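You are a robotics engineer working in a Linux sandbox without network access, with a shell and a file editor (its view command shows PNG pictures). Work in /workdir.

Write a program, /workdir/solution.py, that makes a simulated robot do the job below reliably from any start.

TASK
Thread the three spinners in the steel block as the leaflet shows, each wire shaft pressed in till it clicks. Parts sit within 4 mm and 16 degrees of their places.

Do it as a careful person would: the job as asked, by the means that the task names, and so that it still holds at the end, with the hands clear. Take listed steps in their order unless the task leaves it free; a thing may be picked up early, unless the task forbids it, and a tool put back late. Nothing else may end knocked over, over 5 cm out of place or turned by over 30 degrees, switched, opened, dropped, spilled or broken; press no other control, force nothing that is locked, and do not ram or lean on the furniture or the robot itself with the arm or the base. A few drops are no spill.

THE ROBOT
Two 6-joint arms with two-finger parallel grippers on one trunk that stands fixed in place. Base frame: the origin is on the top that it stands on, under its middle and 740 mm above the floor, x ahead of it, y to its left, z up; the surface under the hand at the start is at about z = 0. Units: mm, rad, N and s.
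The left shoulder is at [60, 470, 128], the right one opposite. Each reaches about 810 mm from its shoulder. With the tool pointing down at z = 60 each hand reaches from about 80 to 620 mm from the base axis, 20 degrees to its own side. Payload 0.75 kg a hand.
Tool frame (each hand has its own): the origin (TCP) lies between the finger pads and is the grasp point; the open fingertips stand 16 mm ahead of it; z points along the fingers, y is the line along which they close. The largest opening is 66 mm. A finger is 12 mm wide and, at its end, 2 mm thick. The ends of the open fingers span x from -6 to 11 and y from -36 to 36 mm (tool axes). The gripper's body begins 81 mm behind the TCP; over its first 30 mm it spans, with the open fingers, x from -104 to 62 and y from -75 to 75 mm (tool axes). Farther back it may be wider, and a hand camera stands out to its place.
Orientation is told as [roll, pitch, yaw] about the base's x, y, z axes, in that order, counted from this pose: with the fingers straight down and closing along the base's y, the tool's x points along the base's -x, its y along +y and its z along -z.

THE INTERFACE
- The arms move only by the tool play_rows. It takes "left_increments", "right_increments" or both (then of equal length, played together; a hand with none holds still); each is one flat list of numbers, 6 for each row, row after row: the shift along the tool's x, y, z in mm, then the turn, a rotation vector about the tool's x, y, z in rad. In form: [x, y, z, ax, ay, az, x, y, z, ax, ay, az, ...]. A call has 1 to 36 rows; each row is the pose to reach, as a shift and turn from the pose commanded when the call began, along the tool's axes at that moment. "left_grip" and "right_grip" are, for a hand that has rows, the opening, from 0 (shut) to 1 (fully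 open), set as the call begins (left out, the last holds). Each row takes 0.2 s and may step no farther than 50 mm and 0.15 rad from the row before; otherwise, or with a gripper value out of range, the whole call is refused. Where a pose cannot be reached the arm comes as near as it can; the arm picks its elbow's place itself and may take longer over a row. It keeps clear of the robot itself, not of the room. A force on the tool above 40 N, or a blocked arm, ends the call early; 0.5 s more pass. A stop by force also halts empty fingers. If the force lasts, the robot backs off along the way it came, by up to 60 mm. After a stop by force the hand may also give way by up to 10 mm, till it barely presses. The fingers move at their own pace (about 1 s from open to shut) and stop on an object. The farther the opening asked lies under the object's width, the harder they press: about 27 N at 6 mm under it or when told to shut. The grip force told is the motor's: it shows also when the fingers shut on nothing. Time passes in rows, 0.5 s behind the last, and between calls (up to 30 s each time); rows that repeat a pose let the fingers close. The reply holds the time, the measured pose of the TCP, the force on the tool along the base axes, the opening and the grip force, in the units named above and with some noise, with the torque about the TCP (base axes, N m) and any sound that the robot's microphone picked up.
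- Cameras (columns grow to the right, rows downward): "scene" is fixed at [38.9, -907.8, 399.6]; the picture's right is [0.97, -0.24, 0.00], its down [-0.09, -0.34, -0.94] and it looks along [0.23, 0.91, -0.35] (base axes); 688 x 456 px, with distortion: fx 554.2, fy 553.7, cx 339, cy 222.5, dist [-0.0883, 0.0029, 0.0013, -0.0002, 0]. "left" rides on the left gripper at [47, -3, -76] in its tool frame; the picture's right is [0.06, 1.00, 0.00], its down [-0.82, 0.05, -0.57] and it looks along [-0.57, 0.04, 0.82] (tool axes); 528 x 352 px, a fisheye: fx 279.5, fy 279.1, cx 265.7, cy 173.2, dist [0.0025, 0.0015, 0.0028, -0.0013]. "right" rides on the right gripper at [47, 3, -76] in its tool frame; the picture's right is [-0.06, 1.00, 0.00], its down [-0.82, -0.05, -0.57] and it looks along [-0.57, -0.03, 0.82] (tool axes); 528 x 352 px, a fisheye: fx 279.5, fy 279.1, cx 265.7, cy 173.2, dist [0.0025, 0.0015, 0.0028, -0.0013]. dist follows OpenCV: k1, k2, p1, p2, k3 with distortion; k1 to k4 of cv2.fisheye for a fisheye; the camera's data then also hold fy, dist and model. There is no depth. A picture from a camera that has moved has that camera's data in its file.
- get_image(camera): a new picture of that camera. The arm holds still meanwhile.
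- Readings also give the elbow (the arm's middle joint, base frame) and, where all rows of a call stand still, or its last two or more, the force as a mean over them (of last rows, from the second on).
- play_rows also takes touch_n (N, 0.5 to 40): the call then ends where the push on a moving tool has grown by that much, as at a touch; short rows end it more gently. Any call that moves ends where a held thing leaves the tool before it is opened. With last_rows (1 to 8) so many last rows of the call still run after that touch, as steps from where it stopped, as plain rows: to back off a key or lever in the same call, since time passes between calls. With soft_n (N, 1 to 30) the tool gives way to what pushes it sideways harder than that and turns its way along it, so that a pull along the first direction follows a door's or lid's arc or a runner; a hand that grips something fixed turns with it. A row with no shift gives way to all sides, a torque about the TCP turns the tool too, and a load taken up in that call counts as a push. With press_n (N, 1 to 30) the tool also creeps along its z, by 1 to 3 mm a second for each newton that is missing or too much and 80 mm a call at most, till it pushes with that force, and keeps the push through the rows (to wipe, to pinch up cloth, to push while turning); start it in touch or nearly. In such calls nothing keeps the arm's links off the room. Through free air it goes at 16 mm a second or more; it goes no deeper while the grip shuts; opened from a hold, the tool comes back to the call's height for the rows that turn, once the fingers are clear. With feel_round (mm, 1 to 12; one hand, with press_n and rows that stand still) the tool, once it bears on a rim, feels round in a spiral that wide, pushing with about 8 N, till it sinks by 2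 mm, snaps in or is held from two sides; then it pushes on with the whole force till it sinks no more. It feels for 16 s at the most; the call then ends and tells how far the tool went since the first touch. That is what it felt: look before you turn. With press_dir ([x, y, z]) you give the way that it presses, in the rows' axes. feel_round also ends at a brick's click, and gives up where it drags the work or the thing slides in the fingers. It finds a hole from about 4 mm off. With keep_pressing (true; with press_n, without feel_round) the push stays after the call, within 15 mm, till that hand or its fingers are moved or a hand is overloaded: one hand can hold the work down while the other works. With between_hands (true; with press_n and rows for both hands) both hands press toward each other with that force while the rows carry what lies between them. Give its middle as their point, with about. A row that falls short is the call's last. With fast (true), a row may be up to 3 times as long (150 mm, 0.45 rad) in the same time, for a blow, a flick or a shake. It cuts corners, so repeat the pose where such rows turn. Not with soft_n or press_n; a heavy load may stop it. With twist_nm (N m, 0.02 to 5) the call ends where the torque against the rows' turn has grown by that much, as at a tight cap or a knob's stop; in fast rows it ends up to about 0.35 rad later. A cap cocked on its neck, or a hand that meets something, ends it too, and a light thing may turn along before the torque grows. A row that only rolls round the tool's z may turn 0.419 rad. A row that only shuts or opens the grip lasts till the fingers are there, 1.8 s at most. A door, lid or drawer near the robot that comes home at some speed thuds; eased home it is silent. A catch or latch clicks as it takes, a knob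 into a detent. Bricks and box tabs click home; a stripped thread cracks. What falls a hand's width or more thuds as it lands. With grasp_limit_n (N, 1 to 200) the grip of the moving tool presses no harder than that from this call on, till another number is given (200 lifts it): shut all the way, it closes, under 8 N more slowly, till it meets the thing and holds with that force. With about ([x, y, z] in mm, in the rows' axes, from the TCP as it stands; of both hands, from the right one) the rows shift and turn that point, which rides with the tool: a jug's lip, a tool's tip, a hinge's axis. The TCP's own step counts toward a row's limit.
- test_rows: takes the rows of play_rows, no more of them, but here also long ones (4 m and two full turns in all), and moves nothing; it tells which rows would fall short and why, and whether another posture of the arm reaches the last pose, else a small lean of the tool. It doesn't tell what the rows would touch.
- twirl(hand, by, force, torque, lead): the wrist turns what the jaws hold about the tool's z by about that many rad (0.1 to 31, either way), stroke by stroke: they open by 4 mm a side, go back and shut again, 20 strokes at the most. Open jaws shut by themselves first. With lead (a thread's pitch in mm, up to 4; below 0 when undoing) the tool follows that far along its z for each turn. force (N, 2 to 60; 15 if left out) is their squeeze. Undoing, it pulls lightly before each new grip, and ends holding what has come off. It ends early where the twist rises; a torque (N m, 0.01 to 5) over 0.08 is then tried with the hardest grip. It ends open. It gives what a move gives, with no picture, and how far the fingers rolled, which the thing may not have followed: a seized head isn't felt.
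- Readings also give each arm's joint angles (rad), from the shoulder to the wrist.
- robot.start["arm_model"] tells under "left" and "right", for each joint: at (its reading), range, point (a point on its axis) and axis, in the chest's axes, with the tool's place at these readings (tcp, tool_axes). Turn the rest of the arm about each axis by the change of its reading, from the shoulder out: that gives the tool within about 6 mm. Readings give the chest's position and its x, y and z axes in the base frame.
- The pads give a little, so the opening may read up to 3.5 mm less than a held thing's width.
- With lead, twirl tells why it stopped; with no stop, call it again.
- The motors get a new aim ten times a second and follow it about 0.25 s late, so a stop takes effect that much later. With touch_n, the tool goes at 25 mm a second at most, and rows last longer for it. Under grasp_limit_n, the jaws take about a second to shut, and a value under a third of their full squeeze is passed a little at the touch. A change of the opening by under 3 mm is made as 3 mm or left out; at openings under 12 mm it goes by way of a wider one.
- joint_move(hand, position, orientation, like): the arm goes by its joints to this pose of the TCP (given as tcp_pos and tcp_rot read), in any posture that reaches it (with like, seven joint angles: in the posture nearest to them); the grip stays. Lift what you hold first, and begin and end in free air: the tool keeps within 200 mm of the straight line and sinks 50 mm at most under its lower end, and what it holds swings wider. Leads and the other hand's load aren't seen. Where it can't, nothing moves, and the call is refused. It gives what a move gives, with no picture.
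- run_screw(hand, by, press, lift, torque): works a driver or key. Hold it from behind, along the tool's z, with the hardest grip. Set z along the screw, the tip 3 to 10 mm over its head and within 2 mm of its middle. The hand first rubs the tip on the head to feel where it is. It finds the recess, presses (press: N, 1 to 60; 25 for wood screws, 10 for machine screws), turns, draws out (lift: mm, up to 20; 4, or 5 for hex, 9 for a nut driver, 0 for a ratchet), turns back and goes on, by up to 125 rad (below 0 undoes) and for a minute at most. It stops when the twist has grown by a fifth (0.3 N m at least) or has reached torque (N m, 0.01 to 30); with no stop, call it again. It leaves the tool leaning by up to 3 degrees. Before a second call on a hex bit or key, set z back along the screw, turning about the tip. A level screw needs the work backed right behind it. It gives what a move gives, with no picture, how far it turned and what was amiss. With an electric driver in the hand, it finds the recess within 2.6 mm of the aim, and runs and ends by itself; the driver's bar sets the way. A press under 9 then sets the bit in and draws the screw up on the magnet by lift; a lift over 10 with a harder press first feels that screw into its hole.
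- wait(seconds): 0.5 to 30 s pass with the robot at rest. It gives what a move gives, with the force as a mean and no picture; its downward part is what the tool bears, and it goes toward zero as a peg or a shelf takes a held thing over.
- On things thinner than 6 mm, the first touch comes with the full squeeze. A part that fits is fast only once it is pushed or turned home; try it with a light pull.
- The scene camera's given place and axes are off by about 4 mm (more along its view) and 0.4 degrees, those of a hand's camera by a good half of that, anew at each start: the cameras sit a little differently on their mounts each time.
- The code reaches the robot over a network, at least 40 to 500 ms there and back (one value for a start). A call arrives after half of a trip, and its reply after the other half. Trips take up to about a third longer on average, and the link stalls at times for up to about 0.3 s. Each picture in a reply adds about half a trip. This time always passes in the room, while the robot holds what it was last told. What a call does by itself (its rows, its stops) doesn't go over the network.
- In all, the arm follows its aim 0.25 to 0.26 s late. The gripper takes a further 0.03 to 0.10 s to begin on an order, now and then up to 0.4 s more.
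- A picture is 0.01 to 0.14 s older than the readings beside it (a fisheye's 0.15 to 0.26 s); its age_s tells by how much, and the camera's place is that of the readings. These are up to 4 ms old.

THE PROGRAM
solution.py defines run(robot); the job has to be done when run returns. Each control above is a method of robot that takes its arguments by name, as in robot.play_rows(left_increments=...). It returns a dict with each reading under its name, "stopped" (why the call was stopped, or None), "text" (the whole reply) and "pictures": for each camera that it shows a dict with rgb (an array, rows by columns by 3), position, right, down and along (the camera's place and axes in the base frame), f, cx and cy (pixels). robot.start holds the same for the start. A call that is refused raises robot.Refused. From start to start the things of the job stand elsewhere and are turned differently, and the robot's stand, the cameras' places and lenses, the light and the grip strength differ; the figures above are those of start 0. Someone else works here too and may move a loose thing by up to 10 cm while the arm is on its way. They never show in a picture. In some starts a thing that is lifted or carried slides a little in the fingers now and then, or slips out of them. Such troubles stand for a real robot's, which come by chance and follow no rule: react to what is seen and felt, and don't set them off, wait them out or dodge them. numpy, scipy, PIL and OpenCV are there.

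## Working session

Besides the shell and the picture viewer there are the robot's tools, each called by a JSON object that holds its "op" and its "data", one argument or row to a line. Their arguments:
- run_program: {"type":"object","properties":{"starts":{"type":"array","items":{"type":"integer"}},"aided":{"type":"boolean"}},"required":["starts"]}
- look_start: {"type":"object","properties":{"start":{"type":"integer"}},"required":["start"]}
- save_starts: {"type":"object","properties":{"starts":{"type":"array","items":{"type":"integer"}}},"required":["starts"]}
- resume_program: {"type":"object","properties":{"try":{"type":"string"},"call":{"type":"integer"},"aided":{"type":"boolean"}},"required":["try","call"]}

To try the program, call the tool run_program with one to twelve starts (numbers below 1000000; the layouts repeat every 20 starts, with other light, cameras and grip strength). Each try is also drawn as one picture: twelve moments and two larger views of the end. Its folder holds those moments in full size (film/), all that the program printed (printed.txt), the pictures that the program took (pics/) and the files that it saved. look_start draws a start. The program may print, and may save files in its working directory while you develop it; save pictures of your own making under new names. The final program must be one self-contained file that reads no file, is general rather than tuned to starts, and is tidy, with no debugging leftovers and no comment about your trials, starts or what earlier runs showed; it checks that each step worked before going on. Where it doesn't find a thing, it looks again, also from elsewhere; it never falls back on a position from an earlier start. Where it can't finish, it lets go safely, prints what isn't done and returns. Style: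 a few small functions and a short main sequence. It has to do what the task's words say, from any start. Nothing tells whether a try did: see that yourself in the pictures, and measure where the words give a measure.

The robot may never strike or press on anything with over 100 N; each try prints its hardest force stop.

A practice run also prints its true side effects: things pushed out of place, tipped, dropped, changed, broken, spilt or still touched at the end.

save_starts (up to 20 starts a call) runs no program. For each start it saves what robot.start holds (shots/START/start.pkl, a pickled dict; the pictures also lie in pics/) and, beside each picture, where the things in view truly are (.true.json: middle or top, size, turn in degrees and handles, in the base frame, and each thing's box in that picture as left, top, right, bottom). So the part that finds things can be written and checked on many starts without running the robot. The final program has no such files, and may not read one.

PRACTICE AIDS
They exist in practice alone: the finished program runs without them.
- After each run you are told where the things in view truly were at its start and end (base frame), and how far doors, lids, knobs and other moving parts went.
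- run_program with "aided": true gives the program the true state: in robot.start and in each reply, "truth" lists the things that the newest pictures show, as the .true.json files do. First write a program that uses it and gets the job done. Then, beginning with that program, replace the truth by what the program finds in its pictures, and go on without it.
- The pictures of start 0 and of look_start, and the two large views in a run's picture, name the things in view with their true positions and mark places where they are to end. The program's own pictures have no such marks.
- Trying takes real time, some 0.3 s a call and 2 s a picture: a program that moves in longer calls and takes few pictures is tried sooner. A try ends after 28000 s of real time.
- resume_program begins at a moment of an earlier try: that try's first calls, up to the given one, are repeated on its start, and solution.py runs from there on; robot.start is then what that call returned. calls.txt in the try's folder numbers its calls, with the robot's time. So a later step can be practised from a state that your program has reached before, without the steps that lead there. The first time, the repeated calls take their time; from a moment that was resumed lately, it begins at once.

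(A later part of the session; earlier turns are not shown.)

```bash
cd /workdir; cut -c1-250 runs/053_start156/log.txt
```

```text
  128 resumed 128.0 128.0
  138   sharpen brass weight score 0.61 match 0.64 moved [-0.7  1.0  1.7] turned 1.2 tilt 0.0 low 17.6 #0
  138   replanned left brass weight at [305.7 170.8  17.6] tilt 0 cost 0.6 w14 op27 lean 50 slant 50 pad [2.5 8.0]
  141     start [305.7 170.8  17.6] op 26.9 F [-2.0 -0.9 -1.2] [0.0, -0.24, 0.26] [(' skirt', [346.0, 231.0, 36.0], 0), ('weight', [295.0, 173.0, 30.0], 0), (' skirt', [372.0, 172.0, 41.0], 0)]
  153     shut [ 0.3 -0.1 -0.3] op 10.6 F [-2.4  3.0  2.5] [0.02, 0.11, -0.05] [(' skirt', [345.0, 232.0, 36.0], 0), ('weight', [294.0, 175.0, 30.0], 0), (' skirt', [371.0, 174.0, 41.0], 0)]
  156     lean 56 56.0 [0.3 1.1 0.5] op 10.2 F [ 3.3  0.8 14.9] [-0.04, 0.05, -0.11] [(' skirt', [345.0, 233.0, 36.0], 0), ('weight', [294.0, 176.0, 30.0], 0), (' skirt', [371.0, 175.0, 41.0], 0)]
  158     lean 51 50.7 [-0.3  0.8 -0.3] op 10.2 F [-4.9  2.4  2.5] [-0.03, -0.64, 0.14] [(' skirt', [345.0, 233.0, 36.0], 0), ('weight', [294.0, 176.0, 30.0], 0), (' skirt', [371.0, 175.0, 41.0], 0)]
  161     lean 46 45.8 [-0.4  0.6 -0.3] op 10.2 F [-2.1  1.1  0.9] [0.07, -0.61, 0.13] [(' skirt', [345.0, 233.0, 36.0], 0), ('weight', [294.0, 176.0, 30.0], 0), (' skirt', [371.0, 175.0, 41.0], 0)]
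  163     lean 41 40.9 [-0.0  0.5  0.1] op 9.9 F [-8.9  7.4 12.7] [0.22, -0.39, 0.13] [(' skirt', [345.0, 233.0, 36.0], 0), ('weight', [294.0, 176.0, 30.0], 1), (' skirt', [371.0, 175.0, 41.0], 0)]
  166     lean 36 35.9 [0.3 0.4 0.4] op 9.6 F [-8.0  8.6 15.7] [0.29, -0.22, 0.12] [(' skirt', [345.0, 233.0, 36.0], 0), ('weight', [294.0, 176.0, 30.0], 1), (' skirt', [371.0, 174.0, 41.0], 0)]
  168     lean 31 30.8 [0.7 0.4 0.7] op 9.3 F [-7.5 10.3 12.7] [-0.34, -0.18, -0.34] [(' skirt', [345.0, 233.0, 36.0], 0), ('weight', [294.0, 175.0, 30.0], 2), (' skirt', [371.0, 174.0, 41.0], 0)]
  172     open op 26.2 F [ 4.8 -8.0 -7.6] [-0.38, -0.07, -0.21] [(' skirt', [345.0, 233.0, 36.0], 0), ('weight', [294.0, 176.0, 30.0], 2), (' skirt', [371.0, 175.0, 41.0], 0)]
  186     shut [ 0.4 -0.1  0.6] op 10.2 F [-2.3  5.7  3.6] [0.06, 0.2, -0.12] [(' skirt', [345.0, 233.0, 36.0], 0), ('weight', [294.0, 175.0, 30.0], 2), (' skirt', [371.0, 174.0, 41.0], 0)]
  189     lean 56 56.2 [0.7 0.5 1.9] op 10.2 F [ 2.1 -1.3 18.0] [0.07, 0.4, -0.04] [(' skirt', [345.0, 233.0, 36.0], 0), ('weight', [294.0, 175.0, 30.0], 2), (' skirt', [371.0, 174.0, 41.0], 0)]
  191     lean 51 51.1 [-0.0  0.2  0.2] op 10.2 F [-3.8  2.3  1.6] [-0.05, -0.38, 0.09] [(' skirt', [345.0, 233.0, 36.0], 0), ('weight', [294.0, 175.0, 30.0], 2), (' skirt', [371.0, 174.0, 41.0], 0)]
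  194     lean 46 46.1 [-0.3  0.4 -0.1] op 10.2 F [-3.1  1.0  1.1] [0.13, -0.63, 0.2] [(' skirt', [345.0, 233.0, 36.0], 0), ('weight', [294.0, 176.0, 30.0], 2), (' skirt', [371.0, 175.0, 41.0], 0)]
  196     lean 41 41.2 [ 0.4 -0.2  0.1] op 9.9 F [-13.0   8.5  15.6] [0.28, -0.35, 0.18] [(' skirt', [345.0, 233.0, 36.0], 0), ('weight', [294.0, 175.0, 30.0], 3), (' skirt', [371.0, 174.0, 41.0], 0)]
  199     lean 36 36.2 [ 1.1 -0.3  0.3] op 9.6 F [-8.0  5.8 14.8] [0.29, -0.25, 0.14] [(' skirt', [345.0, 233.0, 36.0], 0), ('weight', [295.0, 175.0, 30.0], 3), (' skirt', [371.0, 174.0, 41.0], 0)]
  201     lean 31 31.2 [ 1.3 -0.0  0.6] op 9.3 F [-1.7  6.6 10.2] [-0.37, -0.23, -0.3] [(' skirt', [345.0, 233.0, 36.0], 0), ('weight', [295.0, 175.0, 30.0], 4), (' skirt', [371.0, 174.0, 41.0], 0)]
  205     open op 26.2 F [ 5.1 -7.9 -6.5] [-0.33, -0.08, -0.19] [(' skirt', [346.0, 234.0, 36.0], 0), ('weight', [295.0, 177.0, 30.0], 4), (' skirt', [372.0, 176.0, 41.0], 0)]
  216     shut [0.5 0.5 0.2] op 10.2 F [-3.4  4.9  3.8] [-0.02, -0.14, 0.16] [(' skirt', [345.0, 233.0, 36.0], 0), ('weight', [295.0, 175.0, 31.0], 4), (' skirt', [371.0, 174.0, 41.0], 0)]
  218     lean 56 56.4 [1.0 0.3 1.0] op 10.2 F [ 2.0  1.2 13.2] [-0.1, -0.23, -0.01] [(' skirt', [345.0, 233.0, 36.0], 0), ('weight', [295.0, 175.0, 30.0], 4), (' skirt', [371.0, 174.0, 41.0], 0)]
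  221     lean 51 50.9 [ 0.2  0.3 -0.6] op 10.2 F [-1.1  0.8  0.4] [0.02, -0.66, 0.06] [(' skirt', [345.0, 233.0, 36.0], 0), ('weight', [295.0, 175.0, 30.0], 4), (' skirt', [371.0, 174.0, 41.0], 0)]
  223     lean 46 45.8 [-0.1 -0.1 -0.3] op 10.2 F [-6.6  6.5  3.7] [0.1, -0.54, 0.11] [(' skirt', [345.0, 233.0, 36.0], 0), ('weight', [295.0, 175.0, 31.0], 4), (' skirt', [371.0, 174.0, 41.0], 0)]
  226     lean 41 41.2 [ 0.6 -0.2 -0.1] op 9.9 F [-9.0  8.5 15.5] [0.2, -0.39, 0.12] [(' skirt', [346.0, 232.0, 36.0], 0), ('weight', [295.0, 174.0, 31.0], 5), (' skirt', [372.0, 174.0, 41.0], 0)]
  228     lean 36 35.9 [ 1.3 -0.5  0.4] op 9.6 F [-4.8  3.0 12.7] [0.38, -0.17, 0.21] [(' skirt', [346.0, 232.0, 36.0], 0), ('weight', [295.0, 174.0, 31.0], 5), (' skirt', [372.0, 174.0, 41.0], 0)]
  231     lean 31 30.9 [ 1.4 -0.5  0.5] op 9.3 F [-4.5  6.9 12.5] [-0.11, -0.27, -0.08] [(' skirt', [346.0, 232.0, 36.0], 0), ('weight', [296.0, 174.0, 31.0], 6), (' skirt', [372.0, 174.0, 41.0], 0)]
  235     open op 26.2 F [ 6.7 -9.3 -4.9] [-0.28, -0.03, -0.13] [(' skirt', [346.0, 233.0, 36.0], 0), ('weight', [296.0, 174.0, 31.0], 6), (' skirt', [372.0, 174.0, 41.0], 0)]
  240     end op 26.2 F [ 5.1 -8.3 -8.1] [0.07, 0.27, -0.16] [(' skirt', [346.0, 233.0, 36.0], 0), ('weight', [296.0, 174.0, 31.0], 6), (' skirt', [372.0, 174.0, 41.0], 0)]
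```

```bash
cd /workdir && cat build.sh && ls src dev && wc -l src/*
```

```text
#!/bin/bash
# ./build.sh [devmain.py]  -> solution.py ; lines that end in #D are for development only
cd /workdir
if [ -n "$1" ]; then cat src/[0-8]*.py dev/devhook.py "$1" > solution.py; else cat src/[0-9]*.py | grep -v '#D$' > solution.py; fi
python3 -m py_compile solution.py && wc -l solution.py
dev:
anchors.pkl
ba.py
ba12.pkl
base0.py
base1.py
bench0.pkl
bench1.pkl
bench10.pkl
bench11.pkl
bench2.pkl
bench3.pkl
bench4.pkl
bench5.pkl
bench6.pkl
bench7.pkl
bench8.pkl
bench9.pkl
cal.pkl
cal9.txt
cam.py
cols.pkl
dbg.py
devhook.py
dry.py
e90.py
e91.py
ent.py
fake.py
fix.pkl
found0.pkl
found1.pkl
found10.pkl
found11.pkl
found2.pkl
found3.pkl
found4.pkl
found5.pkl
found6.pkl
found7.pkl
found8.pkl
found9.pkl
hole.py
inst.pkl
kin.py
lib.py
m1.py
m10.py
m11.py
m12.py
m13.py
m14.py
m15.py
m16.py
m17.py
m2.py
m3.py
m4.py
m5.py
m6.py
m7.py
m8.py
m9.py
mont.py
pts.py
refine.py
resume.txt
room9.py
sfm_match.py
show.py
stop.py
sub.py
summ.py
sv.py
t1.py
t10.py
t11.py
t12.py
t13.py
t14.py
t15.py
t16.py
t17.py
t18.py
t19.py
t2.py
t20.py
t21.py
t22.py
t23.py
t24.py
t25.py
t26.py
t27.py
t28.py
t29.py
t3.py
t30.py
t31.py
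t32.py
t33.py
t34.py
t4.py
t40.py
t41.py
t42.py
t43.py
t44.py
t45.py
t46.py
t47.py
t48.py
t4b.py
t5.py
t50.py
t51.py
t52.py
t53.py
t54.py
t55.py
t56.py
t57.py
t58.py
t59.py
t6.py
t60.py
t61.py
t62.py
t63.py
t64.py
t7.py
t70.py
t71.py
t72.py
t73.py
t74.py
t75.py
t76.py
t77.py
t78.py
t79.py
t8.py
t80.py
t81.py
t82.py
t83.py
t84.py
t85.py
t86.py
t87.py
t88.py
t89.py
t9.py
t90.py
t91.py
t92.py
t93.py
t94.py
t95.py
truth.py
v1.py
v2.py
v3.py
v4.py

src:
10_kin.py
20_cam.py
30_hand.py
40_calib.py
50_room.py
55_shapes.py
58_recipe.py
60_survey.py
62_finding.py
64_bench.py
66_plan.py
70_picking.py
72_threading.py
80_job.py
   125 src/10_kin.py
   111 src/20_cam.py
   182 src/30_hand.py
   107 src/40_calib.py
   197 src/50_room.py
   427 src/55_shapes.py
    17 src/58_recipe.py
    34 src/60_survey.py
   117 src/62_finding.py
   101 src/64_bench.py
   237 src/66_plan.py
   261 src/70_picking.py
   191 src/72_threading.py
   144 src/80_job.py
  2251 total
```

```bash
cd /workdir && cat src/10_kin.py src/20_cam.py src/30_hand.py
```

```text
"""Threads three inline spinners. Units: mm, rad; the base frame unless told otherwise."""
import copy
from contextlib import suppress

import cv2
import numpy as np
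from scipy import ndimage, sparse
from scipy.linalg import block_diag
from scipy.optimize import least_squares
from scipy.spatial import ConvexHull
from scipy.spatial.distance import cdist
from scipy.spatial.transform import Rotation

UP = np.array([0.0, 0.0, 1.0])
TOOL_DOWN = np.diag([-1.0, 1.0, -1.0])


# ---------------------------------------------------------------- geometry and kinematics

def unit(v):
    v = np.asarray(v, float)
    return v / (np.linalg.norm(v, axis=-1, keepdims=True) + 1e-12)


def turn(rotvec):
    return Rotation.from_rotvec(rotvec).as_matrix()


def rotvec(R):
    return Rotation.from_matrix(R).as_rotvec()


def about(axis, angle):
    """Rotations about the x (0), y (1) or z (2) axis, for any array of angles."""
    angle = np.asarray(angle, float)
    R = np.zeros(angle.shape + (3, 3))
    i, j = (axis + 1) % 3, (axis + 2) % 3
    R[..., axis, axis] = 1
    R[..., i, i] = R[..., j, j] = np.cos(angle)
    R[..., j, i] = np.sin(angle)
    R[..., i, j] = -np.sin(angle)
    return R


def flip(R):
    return np.swapaxes(R, -1, -2)


def apply(R, v):
    return np.einsum('...ij,...j->...i', R, v)


def wrap(angle):
    return (angle + np.pi) % (2 * np.pi) - np.pi


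def short_of(value, wanted, scale):
    """A cost for falling short of what is wanted."""
    return (np.maximum(wanted - value, 0) / scale) ** 2


def grid(*values):
    """All combinations of these values, a row each."""
    return np.stack(np.meshgrid(*values, indexing='ij'), -1).reshape(-1, len(values)).astype(float)


def tool_axes(heading, lean=0.0):
    """The tool with its camera facing that heading, the fingers leaning forward from straight down."""
    return about(2, heading) @ about(1, -np.asarray(lean)) @ TOOL_DOWN


JOINT_LOW = np.array([-3.054, -1.815, 0.25, -3.054, 0.18, -3.054])
JOINT_HIGH = np.array([3.054, 1.221, 3.106, 3.054, 2.199, 3.054])
UPPER_ARM, FOREARM, WRIST = np.array([60.0, 0.0, 300.0]), 300.0, 199.8


class Arm:
    """The kinematics of the right (side 1) or left (side -1) arm."""

    def __init__(self, side):
        self.side, self.shoulder, self.axes = side, np.array([60.0, -470.0 * side, 128.0]), np.eye(3)
        self.offsets = np.zeros(6)

    def forward(self, q):
        """TCP, tool axes, elbow and wrist for joint angles q."""
        upper = self.axes @ about(2, self.side * q[..., 0]) @ about(1, q[..., 1])
        fore = upper @ about(1, q[..., 2])
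        R = fore @ about(2, self.side * q[..., 3]) @ about(1, q[..., 4]) @ about(2, self.side * q[..., 5])
        elbow = self.shoulder + upper @ UPPER_ARM
        wrist = elbow + FOREARM * fore[..., 2]
        return wrist + WRIST * R[..., 2], R, elbow, wrist

    def inverse(self, p, R):
        """Joint angles for a tool pose, with the wrist bent the way it is at the start; NaN out of reach."""
        w = (p - WRIST * R[..., 2] - self.shoulder) @ self.axes
        out, dist, upper = np.hypot(w[..., 0], w[..., 1]), np.linalg.norm(w, axis=-1), np.linalg.norm(UPPER_ARM)
        cosine = (dist ** 2 + upper ** 2 - FOREARM ** 2) / (2 * dist * upper)
        waist = np.arctan2(w[..., 1], w[..., 0])
        rise = np.arctan2(out, w[..., 2]) - np.arccos(np.where(abs(cosine) < 1, cosine, np.nan))
        lift = rise - np.arctan2(UPPER_ARM[0], UPPER_ARM[2])
        fore = np.arctan2(out - upper * np.sin(rise), w[..., 2] - upper * np.cos(rise))
        M = flip(self.axes @ about(2, waist) @ about(1, fore)) @ R
        return np.stack([self.side * waist, lift, fore - lift, self.side * np.arctan2(M[..., 1, 2], M[..., 0, 2]),
                         np.arccos(np.clip(M[..., 2, 2], -1, 1)), self.side * np.arctan2(M[..., 2, 1], -M[..., 2, 0])], -1)

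    def jacobian(self, q):
        """The TCP's shift and the tool's turn for each joint's turn."""
        p, R = self.forward(q + 1e-6 * np.vstack([np.zeros(6), np.eye(6)]))[:2]
        return np.hstack([p[1:] - p[0], rotvec(R[1:] @ R[0].T)]).T / 1e-6

    def to_ends(self, q):
        """How far the joints are from the nearest end of a range, be it truly or as they are read."""
        return np.minimum(q - JOINT_LOW - np.maximum(self.offsets, 0), JOINT_HIGH + np.minimum(self.offsets, 0) - q).min(-1)

    def allows(self, q, margin=0.1):
        """Inside the joints' ranges, off the dead points, and the upper arm not leaning back to the wall on the left."""
        back = -UPPER_ARM[2] * np.sin(q[..., 1])
        sideways = (back + 25) * np.sin(q[..., 0]) + 45 * np.cos(q[..., 0])
        return (self.to_ends(q) > margin) & (back < 200) & ((self.side > 0) | (sideways < 114 - 60 * margin))

    def strain(self, q):
        """Zero in postures that move precisely; it grows near full stretch, a straight wrist and the joints' ends."""
        return short_of(q[..., 2], 1.0, 0.28) + short_of(q[..., 4], 0.5, 0.25) + short_of(self.to_ends(q), 0.3, 0.2)


# ---------------------------------------------------------------- hand cameras

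def camera_axes(picture):
    u, _, v = np.linalg.svd(np.array([picture['right'], picture['down'], picture['along']]).T)
    return u @ v


class Lens:
    """A fisheye lens: points in the camera's axes to pixels and back."""

    def __init__(self, picture):
        self.focal = np.array([picture['f'], picture['fy']])
        self.centre = np.array([picture['cx'], picture['cy']])
        self.dist = np.r_[np.array(picture['dist'])[::-1], 1.0]

    def pixels(self, points):
        off = np.hypot(points[..., 0], points[..., 1]) + 1e-12
        angle = np.arctan2(off, points[..., 2])
        return points[..., :2] * (angle * np.polyval(self.dist, angle ** 2) / off)[..., None] * self.focal + self.centre

    def rays(self, pixels):
        m = (np.asarray(pixels, float) - self.centre) / self.focal
        bent = np.linalg.norm(m, axis=-1) + 1e-12
        angle = bent
        for _ in range(4):
            angle = bent / np.polyval(self.dist, angle ** 2)
        return np.concatenate([m * (np.sin(angle) / bent)[..., None], np.cos(angle)[..., None]], -1)


def true_camera(hand, p, R, q, errors):
    """The true pose of a camera that is read at (p, R); errors are six joint offsets, then the mount's shift and turn."""
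    p0, R0 = hand.as_read.forward(q)[:2]
    p1, R1 = hand.arm.forward(q + errors[:6])[:2]
    change = R1 @ R0.T
    return p1 + change @ (p - p0 + R @ errors[6:9]), change @ R @ turn(errors[9:])


class View:
    """A picture of a hand's camera, with the true pose of the camera and of the tool."""

    shade = 1.0

    def __init__(self, hand, picture):
        self.hand, self.lens, self.rgb = hand, hand.lens, picture['rgb']
        self.read = (np.array(picture['position'], float), camera_axes(picture), hand.q.copy())
        self.opening, self.even, self.clear = hand.opening, None, None
        self.locate()

    def locate(self):
        self.p, self.R = true_camera(self.hand, *self.read, self.hand.errors)
        shift, axes = self.hand.mount()
        self.tool_R = self.R @ axes.T
        self.tool_p = self.p - self.tool_R @ shift

    def pixels(self, points):
        return self.lens.pixels((np.asarray(points, float) - self.p) @ self.R)

    def rays(self, pixels):
        return self.lens.rays(pixels) @ self.R.T

    def to_fingers(self, rays, margin=1.0):
        """How far these rays go till they meet the hand's own fingers."""
        origin = (self.p - self.tool_p) @ self.tool_R
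        return np.min([f.hit(origin, rays @ self.tool_R, self.opening, margin) for f in FINGERS], 0)

    def balanced(self):
        """The picture with the table's grey at 125."""
        if self.even is None:
            self.even = np.clip(self.rgb * (125 / self.hand.grey), 0, 255).round().astype(np.uint8)
        return self.even

    def uncovered(self):
        """One in the pixels that the fingers don't cover."""
        if self.clear is None:
            rows, columns = self.rgb.shape[:2]
            coarse = np.isinf(self.to_fingers(self.rays(np.mgrid[0.5:columns:2, 0.5:rows:2].T), 0.2))
            self.clear = np.kron(coarse, np.ones((2, 2), np.uint8))
        return self.clear

    def in_hand(self):
        """The same picture, told in the tool's frame, for a thing in the shade of the fingers."""
        view = copy.copy(self)
        view.even, view.clear, view.shade = self.balanced(), self.uncovered(), 2.6
        (view.p, view.R), view.tool_p, view.tool_R = self.hand.mount(), np.zeros(3), np.eye(3)
        return view

    def without(self, things, margin=0):
        """The same picture, with these things counted as cover."""
        view = copy.copy(self)
        view.even, view.clear = self.balanced(), self.uncovered().copy()
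        for thing, piece in ((thing, piece) for thing in things for piece in thing.shape.pieces if piece.hull):
            corners = thing.at(piece.points)
            if (unit(corners - self.p) @ self.R[:, 2]).min() > 0.2:
                cv2.fillConvexPoly(view.clear, cv2.convexHull(self.pixels(corners).round().astype(np.int32)), 0)
        view.clear = cv2.erode(view.clear, np.ones((2 * margin + 1,) * 2, np.uint8))
        return view

    def without_held(self):
        return self.without([self.hand.held.from_frame(self.tool_p, self.tool_R)], 2)

    def on_level(self, pixels, height):
        rays = self.rays(pixels)
        return self.p + rays * ((height - self.p[2]) / np.minimum(rays[..., 2], -1e-3))[..., None]


def crossing(origins, rays):
    """The point nearest to all rays."""
    across = np.eye(3) - rays[:, :, None] * rays[:, None, :]
    return np.linalg.solve(across.sum(0) + 1e-9 * np.eye(3), apply(across, origins).sum(0))


# ---------------------------------------------------------------- one arm with its gripper and camera

FULL_OPENING = 66.0
# How far the command leads each joint when it turns down (first row) and up: at the start, and the bounds of what is learnt.
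LAG = np.array([[-3.0, -38.0, -13.0, -4.0, -5.0, -4.0], [3.0, -4.0, 3.0, 4.0, 4.0, 4.0]]) * 1e-3
LAG_LEEWAY = np.array([6.0, 22.0, 18.0, 11.0, 11.0, 9.0]) * 1e-3
JOINT_STIFFNESS = np.array([60.0, 200, 400, 20, 135, 10]) * 1e3


class Stopped(Exception):
    """A move ended early or went astray."""


class OutOfReach(Stopped):
    """The arm cannot go, or could not go, all the way."""


class Hand:
    """Works in true joint angles (reading plus offset) and commands ahead of the joints' friction."""

    def __init__(self, robot, name):
        self.robot, self.name, self.side = robot, name, 1 if name == 'right' else -1
        self.arm, self.as_read, self.lens = Arm(self.side), Arm(self.side), Lens(robot.start['pictures'][name])
        self.errors, self.mounts, self.grey = np.zeros(12), [], None
        self.held, self.source, self.clicked, self.lag = None, None, False, LAG
        self.read(robot.start)
        self.aim = self.q.copy()

    def read(self, reply):
        """Takes in a reply; the joint readings are sharpened by the finer readings of the tool."""
        self.reply, self.opening = reply, reply[self.name + '_opening']
        self.force = np.array(reply[self.name + '_force'], float)
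        self.clicked |= any(line.startswith('heard') and ('snap' in line or 'click' in line)
                            for line in reply.get('text', '').splitlines())
        q = np.delete(reply[self.name + '_joint angles'], 2)
        self.read_p = np.array(reply[self.name + '_tcp_pos'], float)
        self.read_R = Rotation.from_euler('xyz', reply[self.name + '_tcp_rot']).as_matrix() @ TOOL_DOWN
        p, R = self.as_read.forward(q)[:2]
        weight = np.array([8.0] * 3 + [1000.0] * 3)
        J = self.as_read.jacobian(q) * weight[:, None]
        gap = np.r_[self.read_p - p, rotvec(self.read_R @ R.T)] * weight
        self.q = q + np.linalg.solve(J.T @ J + 1e6 * np.eye(6), J.T @ gap)

    @property
    def joints(self):
        return self.q + self.errors[:6]

    @property
    def pose(self):
        return self.arm.forward(self.joints)[:2]

    def mount(self):
        """The camera's true place and axes in the tool's frame."""
        mean = np.median(self.mounts, 0)
        axes = turn(mean[3:])
        return mean[:3] + axes @ self.errors[6:9], axes @ turn(self.errors[9:])

    def look(self):
        picture = self.robot.get_image(camera=self.name)['pictures'][self.name]
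        self.mounts.append(np.r_[(picture['position'] - self.read_p) @ self.read_R,
                                 rotvec(self.read_R.T @ camera_axes(picture))])
        return View(self, picture)

    def call(self, control, **arguments):
        try:
            self.read(control(**arguments))
        except self.robot.Refused as why:
            raise Stopped(f'refused: {why}') from why

    def sync(self):
        """Makes the commanded pose known again. The hand has to be in free air."""
        aim = np.clip(self.q + self.lag.mean(0), JOINT_LOW + 0.01, JOINT_HIGH - 0.01)
        p, R = self.as_read.forward(aim)[:2]
        angles = Rotation.from_matrix(R @ TOOL_DOWN).as_euler('xyz')
        self.call(self.robot.joint_move, hand=self.name, position=p.tolist(), orientation=angles.tolist(),
                  like=np.insert(aim, 2, 0).tolist())
        self.aim = aim

    def send(self, aims, **options):
        """Plays these commanded joint angles as rows, with more rows where a step is too long."""
        aims = np.vstack([self.aim, aims])
        p, R = self.as_read.forward(aims)[:2]
        size = np.maximum(np.linalg.norm(np.diff(p, axis=0), axis=1) / 44,
                          np.linalg.norm(rotvec(R[1:] @ flip(R[:-1])), axis=1) / 0.135)
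        aims = np.vstack([np.linspace(a, b, int(n) + 2)[1:] for a, b, n in zip(aims, aims[1:], size)])
        for part in np.array_split(aims, -(-len(aims) // 36)):
            self.play(part, **options)

    def play(self, aims, tries=3, **options):
        """One call of rows. A stop on force close to the goal comes from the joints' friction, and the move goes on."""
        p0, R0 = self.as_read.forward(self.aim)[:2]
        p, R = self.as_read.forward(aims)[:2]
        rows = np.hstack([(p - p0) @ R0, rotvec(R0.T @ R)])
        self.going = aims[-1]  #D
        self.call(self.robot.play_rows, **{self.name + '_increments': rows.ravel().tolist()}, **options)
        why = self.reply['stopped']
        if not why and 'out of reach' in self.reply['text']:
            self.aim = self.q + self.lag.mean(0)
            raise OutOfReach(f'the {self.name} arm fell short')
        self.aim = self.q.copy() if why else aims[-1]
        if why:
            rest = np.linalg.norm(self.as_read.forward(aims[-1] - self.lag.mean(0))[0] - self.read_p)
            if tries == 1 or rest > 22 or 'force' not in why:
                raise Stopped(why)
            self.play(self.aim + np.array([[0.3], [0.6], [0.85], [1], [1], [1]]) * (aims[-1] - self.aim), tries - 1, **options)

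    def follow(self, path, learn=True, hold=3, **options):
        """Moves through these true joint angles, a row each, and learns the friction from where it ends."""
        at, aim, way, aims = self.q, self.aim, np.zeros(6), []
        for q in np.asarray(path) - self.errors[:6]:
            moves = abs(q - at) > 8e-4
            way = np.where(moves, np.sign(q - at), way)
            at = np.where(moves, q, at)
            aim = np.where(moves, q + np.where(way > 0, self.lag[1], self.lag[0]), aim)
            aims.append(aim)
        first = np.asarray(path)[min(2, len(path) - 1)] - self.joints
        taken_up = self.q + self.lag.mean(0) + 0.4 * np.sign(first) * np.diff(self.lag, axis=0)[0]
        start = self.q
        self.send([np.where(abs(first) > 8e-4, taken_up, self.aim)] + aims + [aim] * hold, **options)
        if learn:
            self.learn_lag(way, at - start)

    def learn_lag(self, way, travel):
        surprise = np.clip(self.aim - self.q - np.where(way > 0, self.lag[1], self.lag[0]), -0.012, 0.012)
        gain = np.where(way == 0, 0, np.where(abs(travel) > 0.008, 0.6, 0.25))
        change = gain * surprise * np.array([np.where(way < 0, 1, 0.4), np.where(way > 0, 1, 0.4)])
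        self.lag = np.clip(self.lag + change, LAG - LAG_LEEWAY, LAG + LAG_LEEWAY)

    def swing(self, corners, step):
        """Goes through these postures, straight in joint space, easing in and out."""
        corners = np.vstack([self.joints, corners])
        dense = np.linspace(corners[:-1], corners[1:], 12, axis=1).reshape(-1, 6)
        p, R = self.arm.forward(dense)[:2]
        sizes = [np.linalg.norm(np.diff(p, axis=0), axis=1) / step, abs(np.diff(dense, axis=0)).max(1) / 0.14,
                 np.linalg.norm(rotvec(R[1:] @ flip(R[:-1])), axis=1) / 0.125]
        rows = np.r_[0, np.max(sizes, 0) + 1e-9].cumsum()
        share = np.r_[0.5, np.ones(int(rows[-1])), 0.5].cumsum()
        self.follow(np.array([np.interp(share / share[-1] * rows[-1], rows, q) for q in dense.T]).T)

    def line(self, p, R=None, step=12.0, **options):
        """Takes the TCP straight to a pose, step mm a row."""
        p0, R0 = self.pose
        spin = np.zeros(3) if R is None else rotvec(R @ R0.T)
        rows = int(max(np.linalg.norm(p - p0) / step, np.linalg.norm(spin) / 0.08)) + 1
        share = np.arange(1, rows + 1)[:, None] / rows
        path = self.arm.inverse(p0 + share * (p - p0), turn(share * spin) @ R0)
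        if not self.arm.allows(path, -0.02).all():
            raise OutOfReach(f'the {self.name} arm would fall short')
        self.follow(path, **options)

    def home_in(self, p, R, way, stops, within):
        """Comes up to a pose from this way, halting at each distance; again if it ends too far to the side."""
        for _ in range(4):
            for back in stops:
                self.line(p + back * way, R, step=6)
            aside = np.linalg.norm(np.cross(self.pose[0] - p, way))
            if aside < within:
                return
            stops = stops[-2:]
        if aside > within + 3.5:
            raise Stopped('something holds the hand back')

    def bear_down(self, limit):
        """Pushes straight down, ever harder, till a click or this force; the joints are loaded in step so that the hand stays put."""
        rest, (p, R) = self.aim, self.pose
        per_newton, drift = -self.arm.jacobian(self.joints)[2] / JOINT_STIFFNESS, np.zeros(6)
        for push in range(4, 50, 3):
            aim = rest + push * per_newton + drift
            self.send([(self.aim + aim) / 2, aim, aim])
            note('   push', push, self.pose[0] - p, np.degrees(rotvec(self.pose[1] @ R.T)), 'F', self.force, 'raw %.0f' % np.linalg.norm(self.force), self.clicked)  #D
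            if self.clicked or np.linalg.norm(self.force) > limit:
                break
            drift += 0.8 * np.nan_to_num(self.arm.inverse(np.r_[p[:2], self.pose[0][2]], R) - self.joints)

    def ease_off(self):
        self.send(np.linspace(self.aim, self.q + self.lag.mean(0), 4)[1:])

    def grip(self, opening, rows=1, **options):
        rest = self.q + self.lag.mean(0) + 0.5 * (self.aim - self.q - self.lag.mean(0))
        self.send([rest] * rows, **{self.name + '_grip': float(np.clip(opening / FULL_OPENING, 0, 1))}, **options)
```

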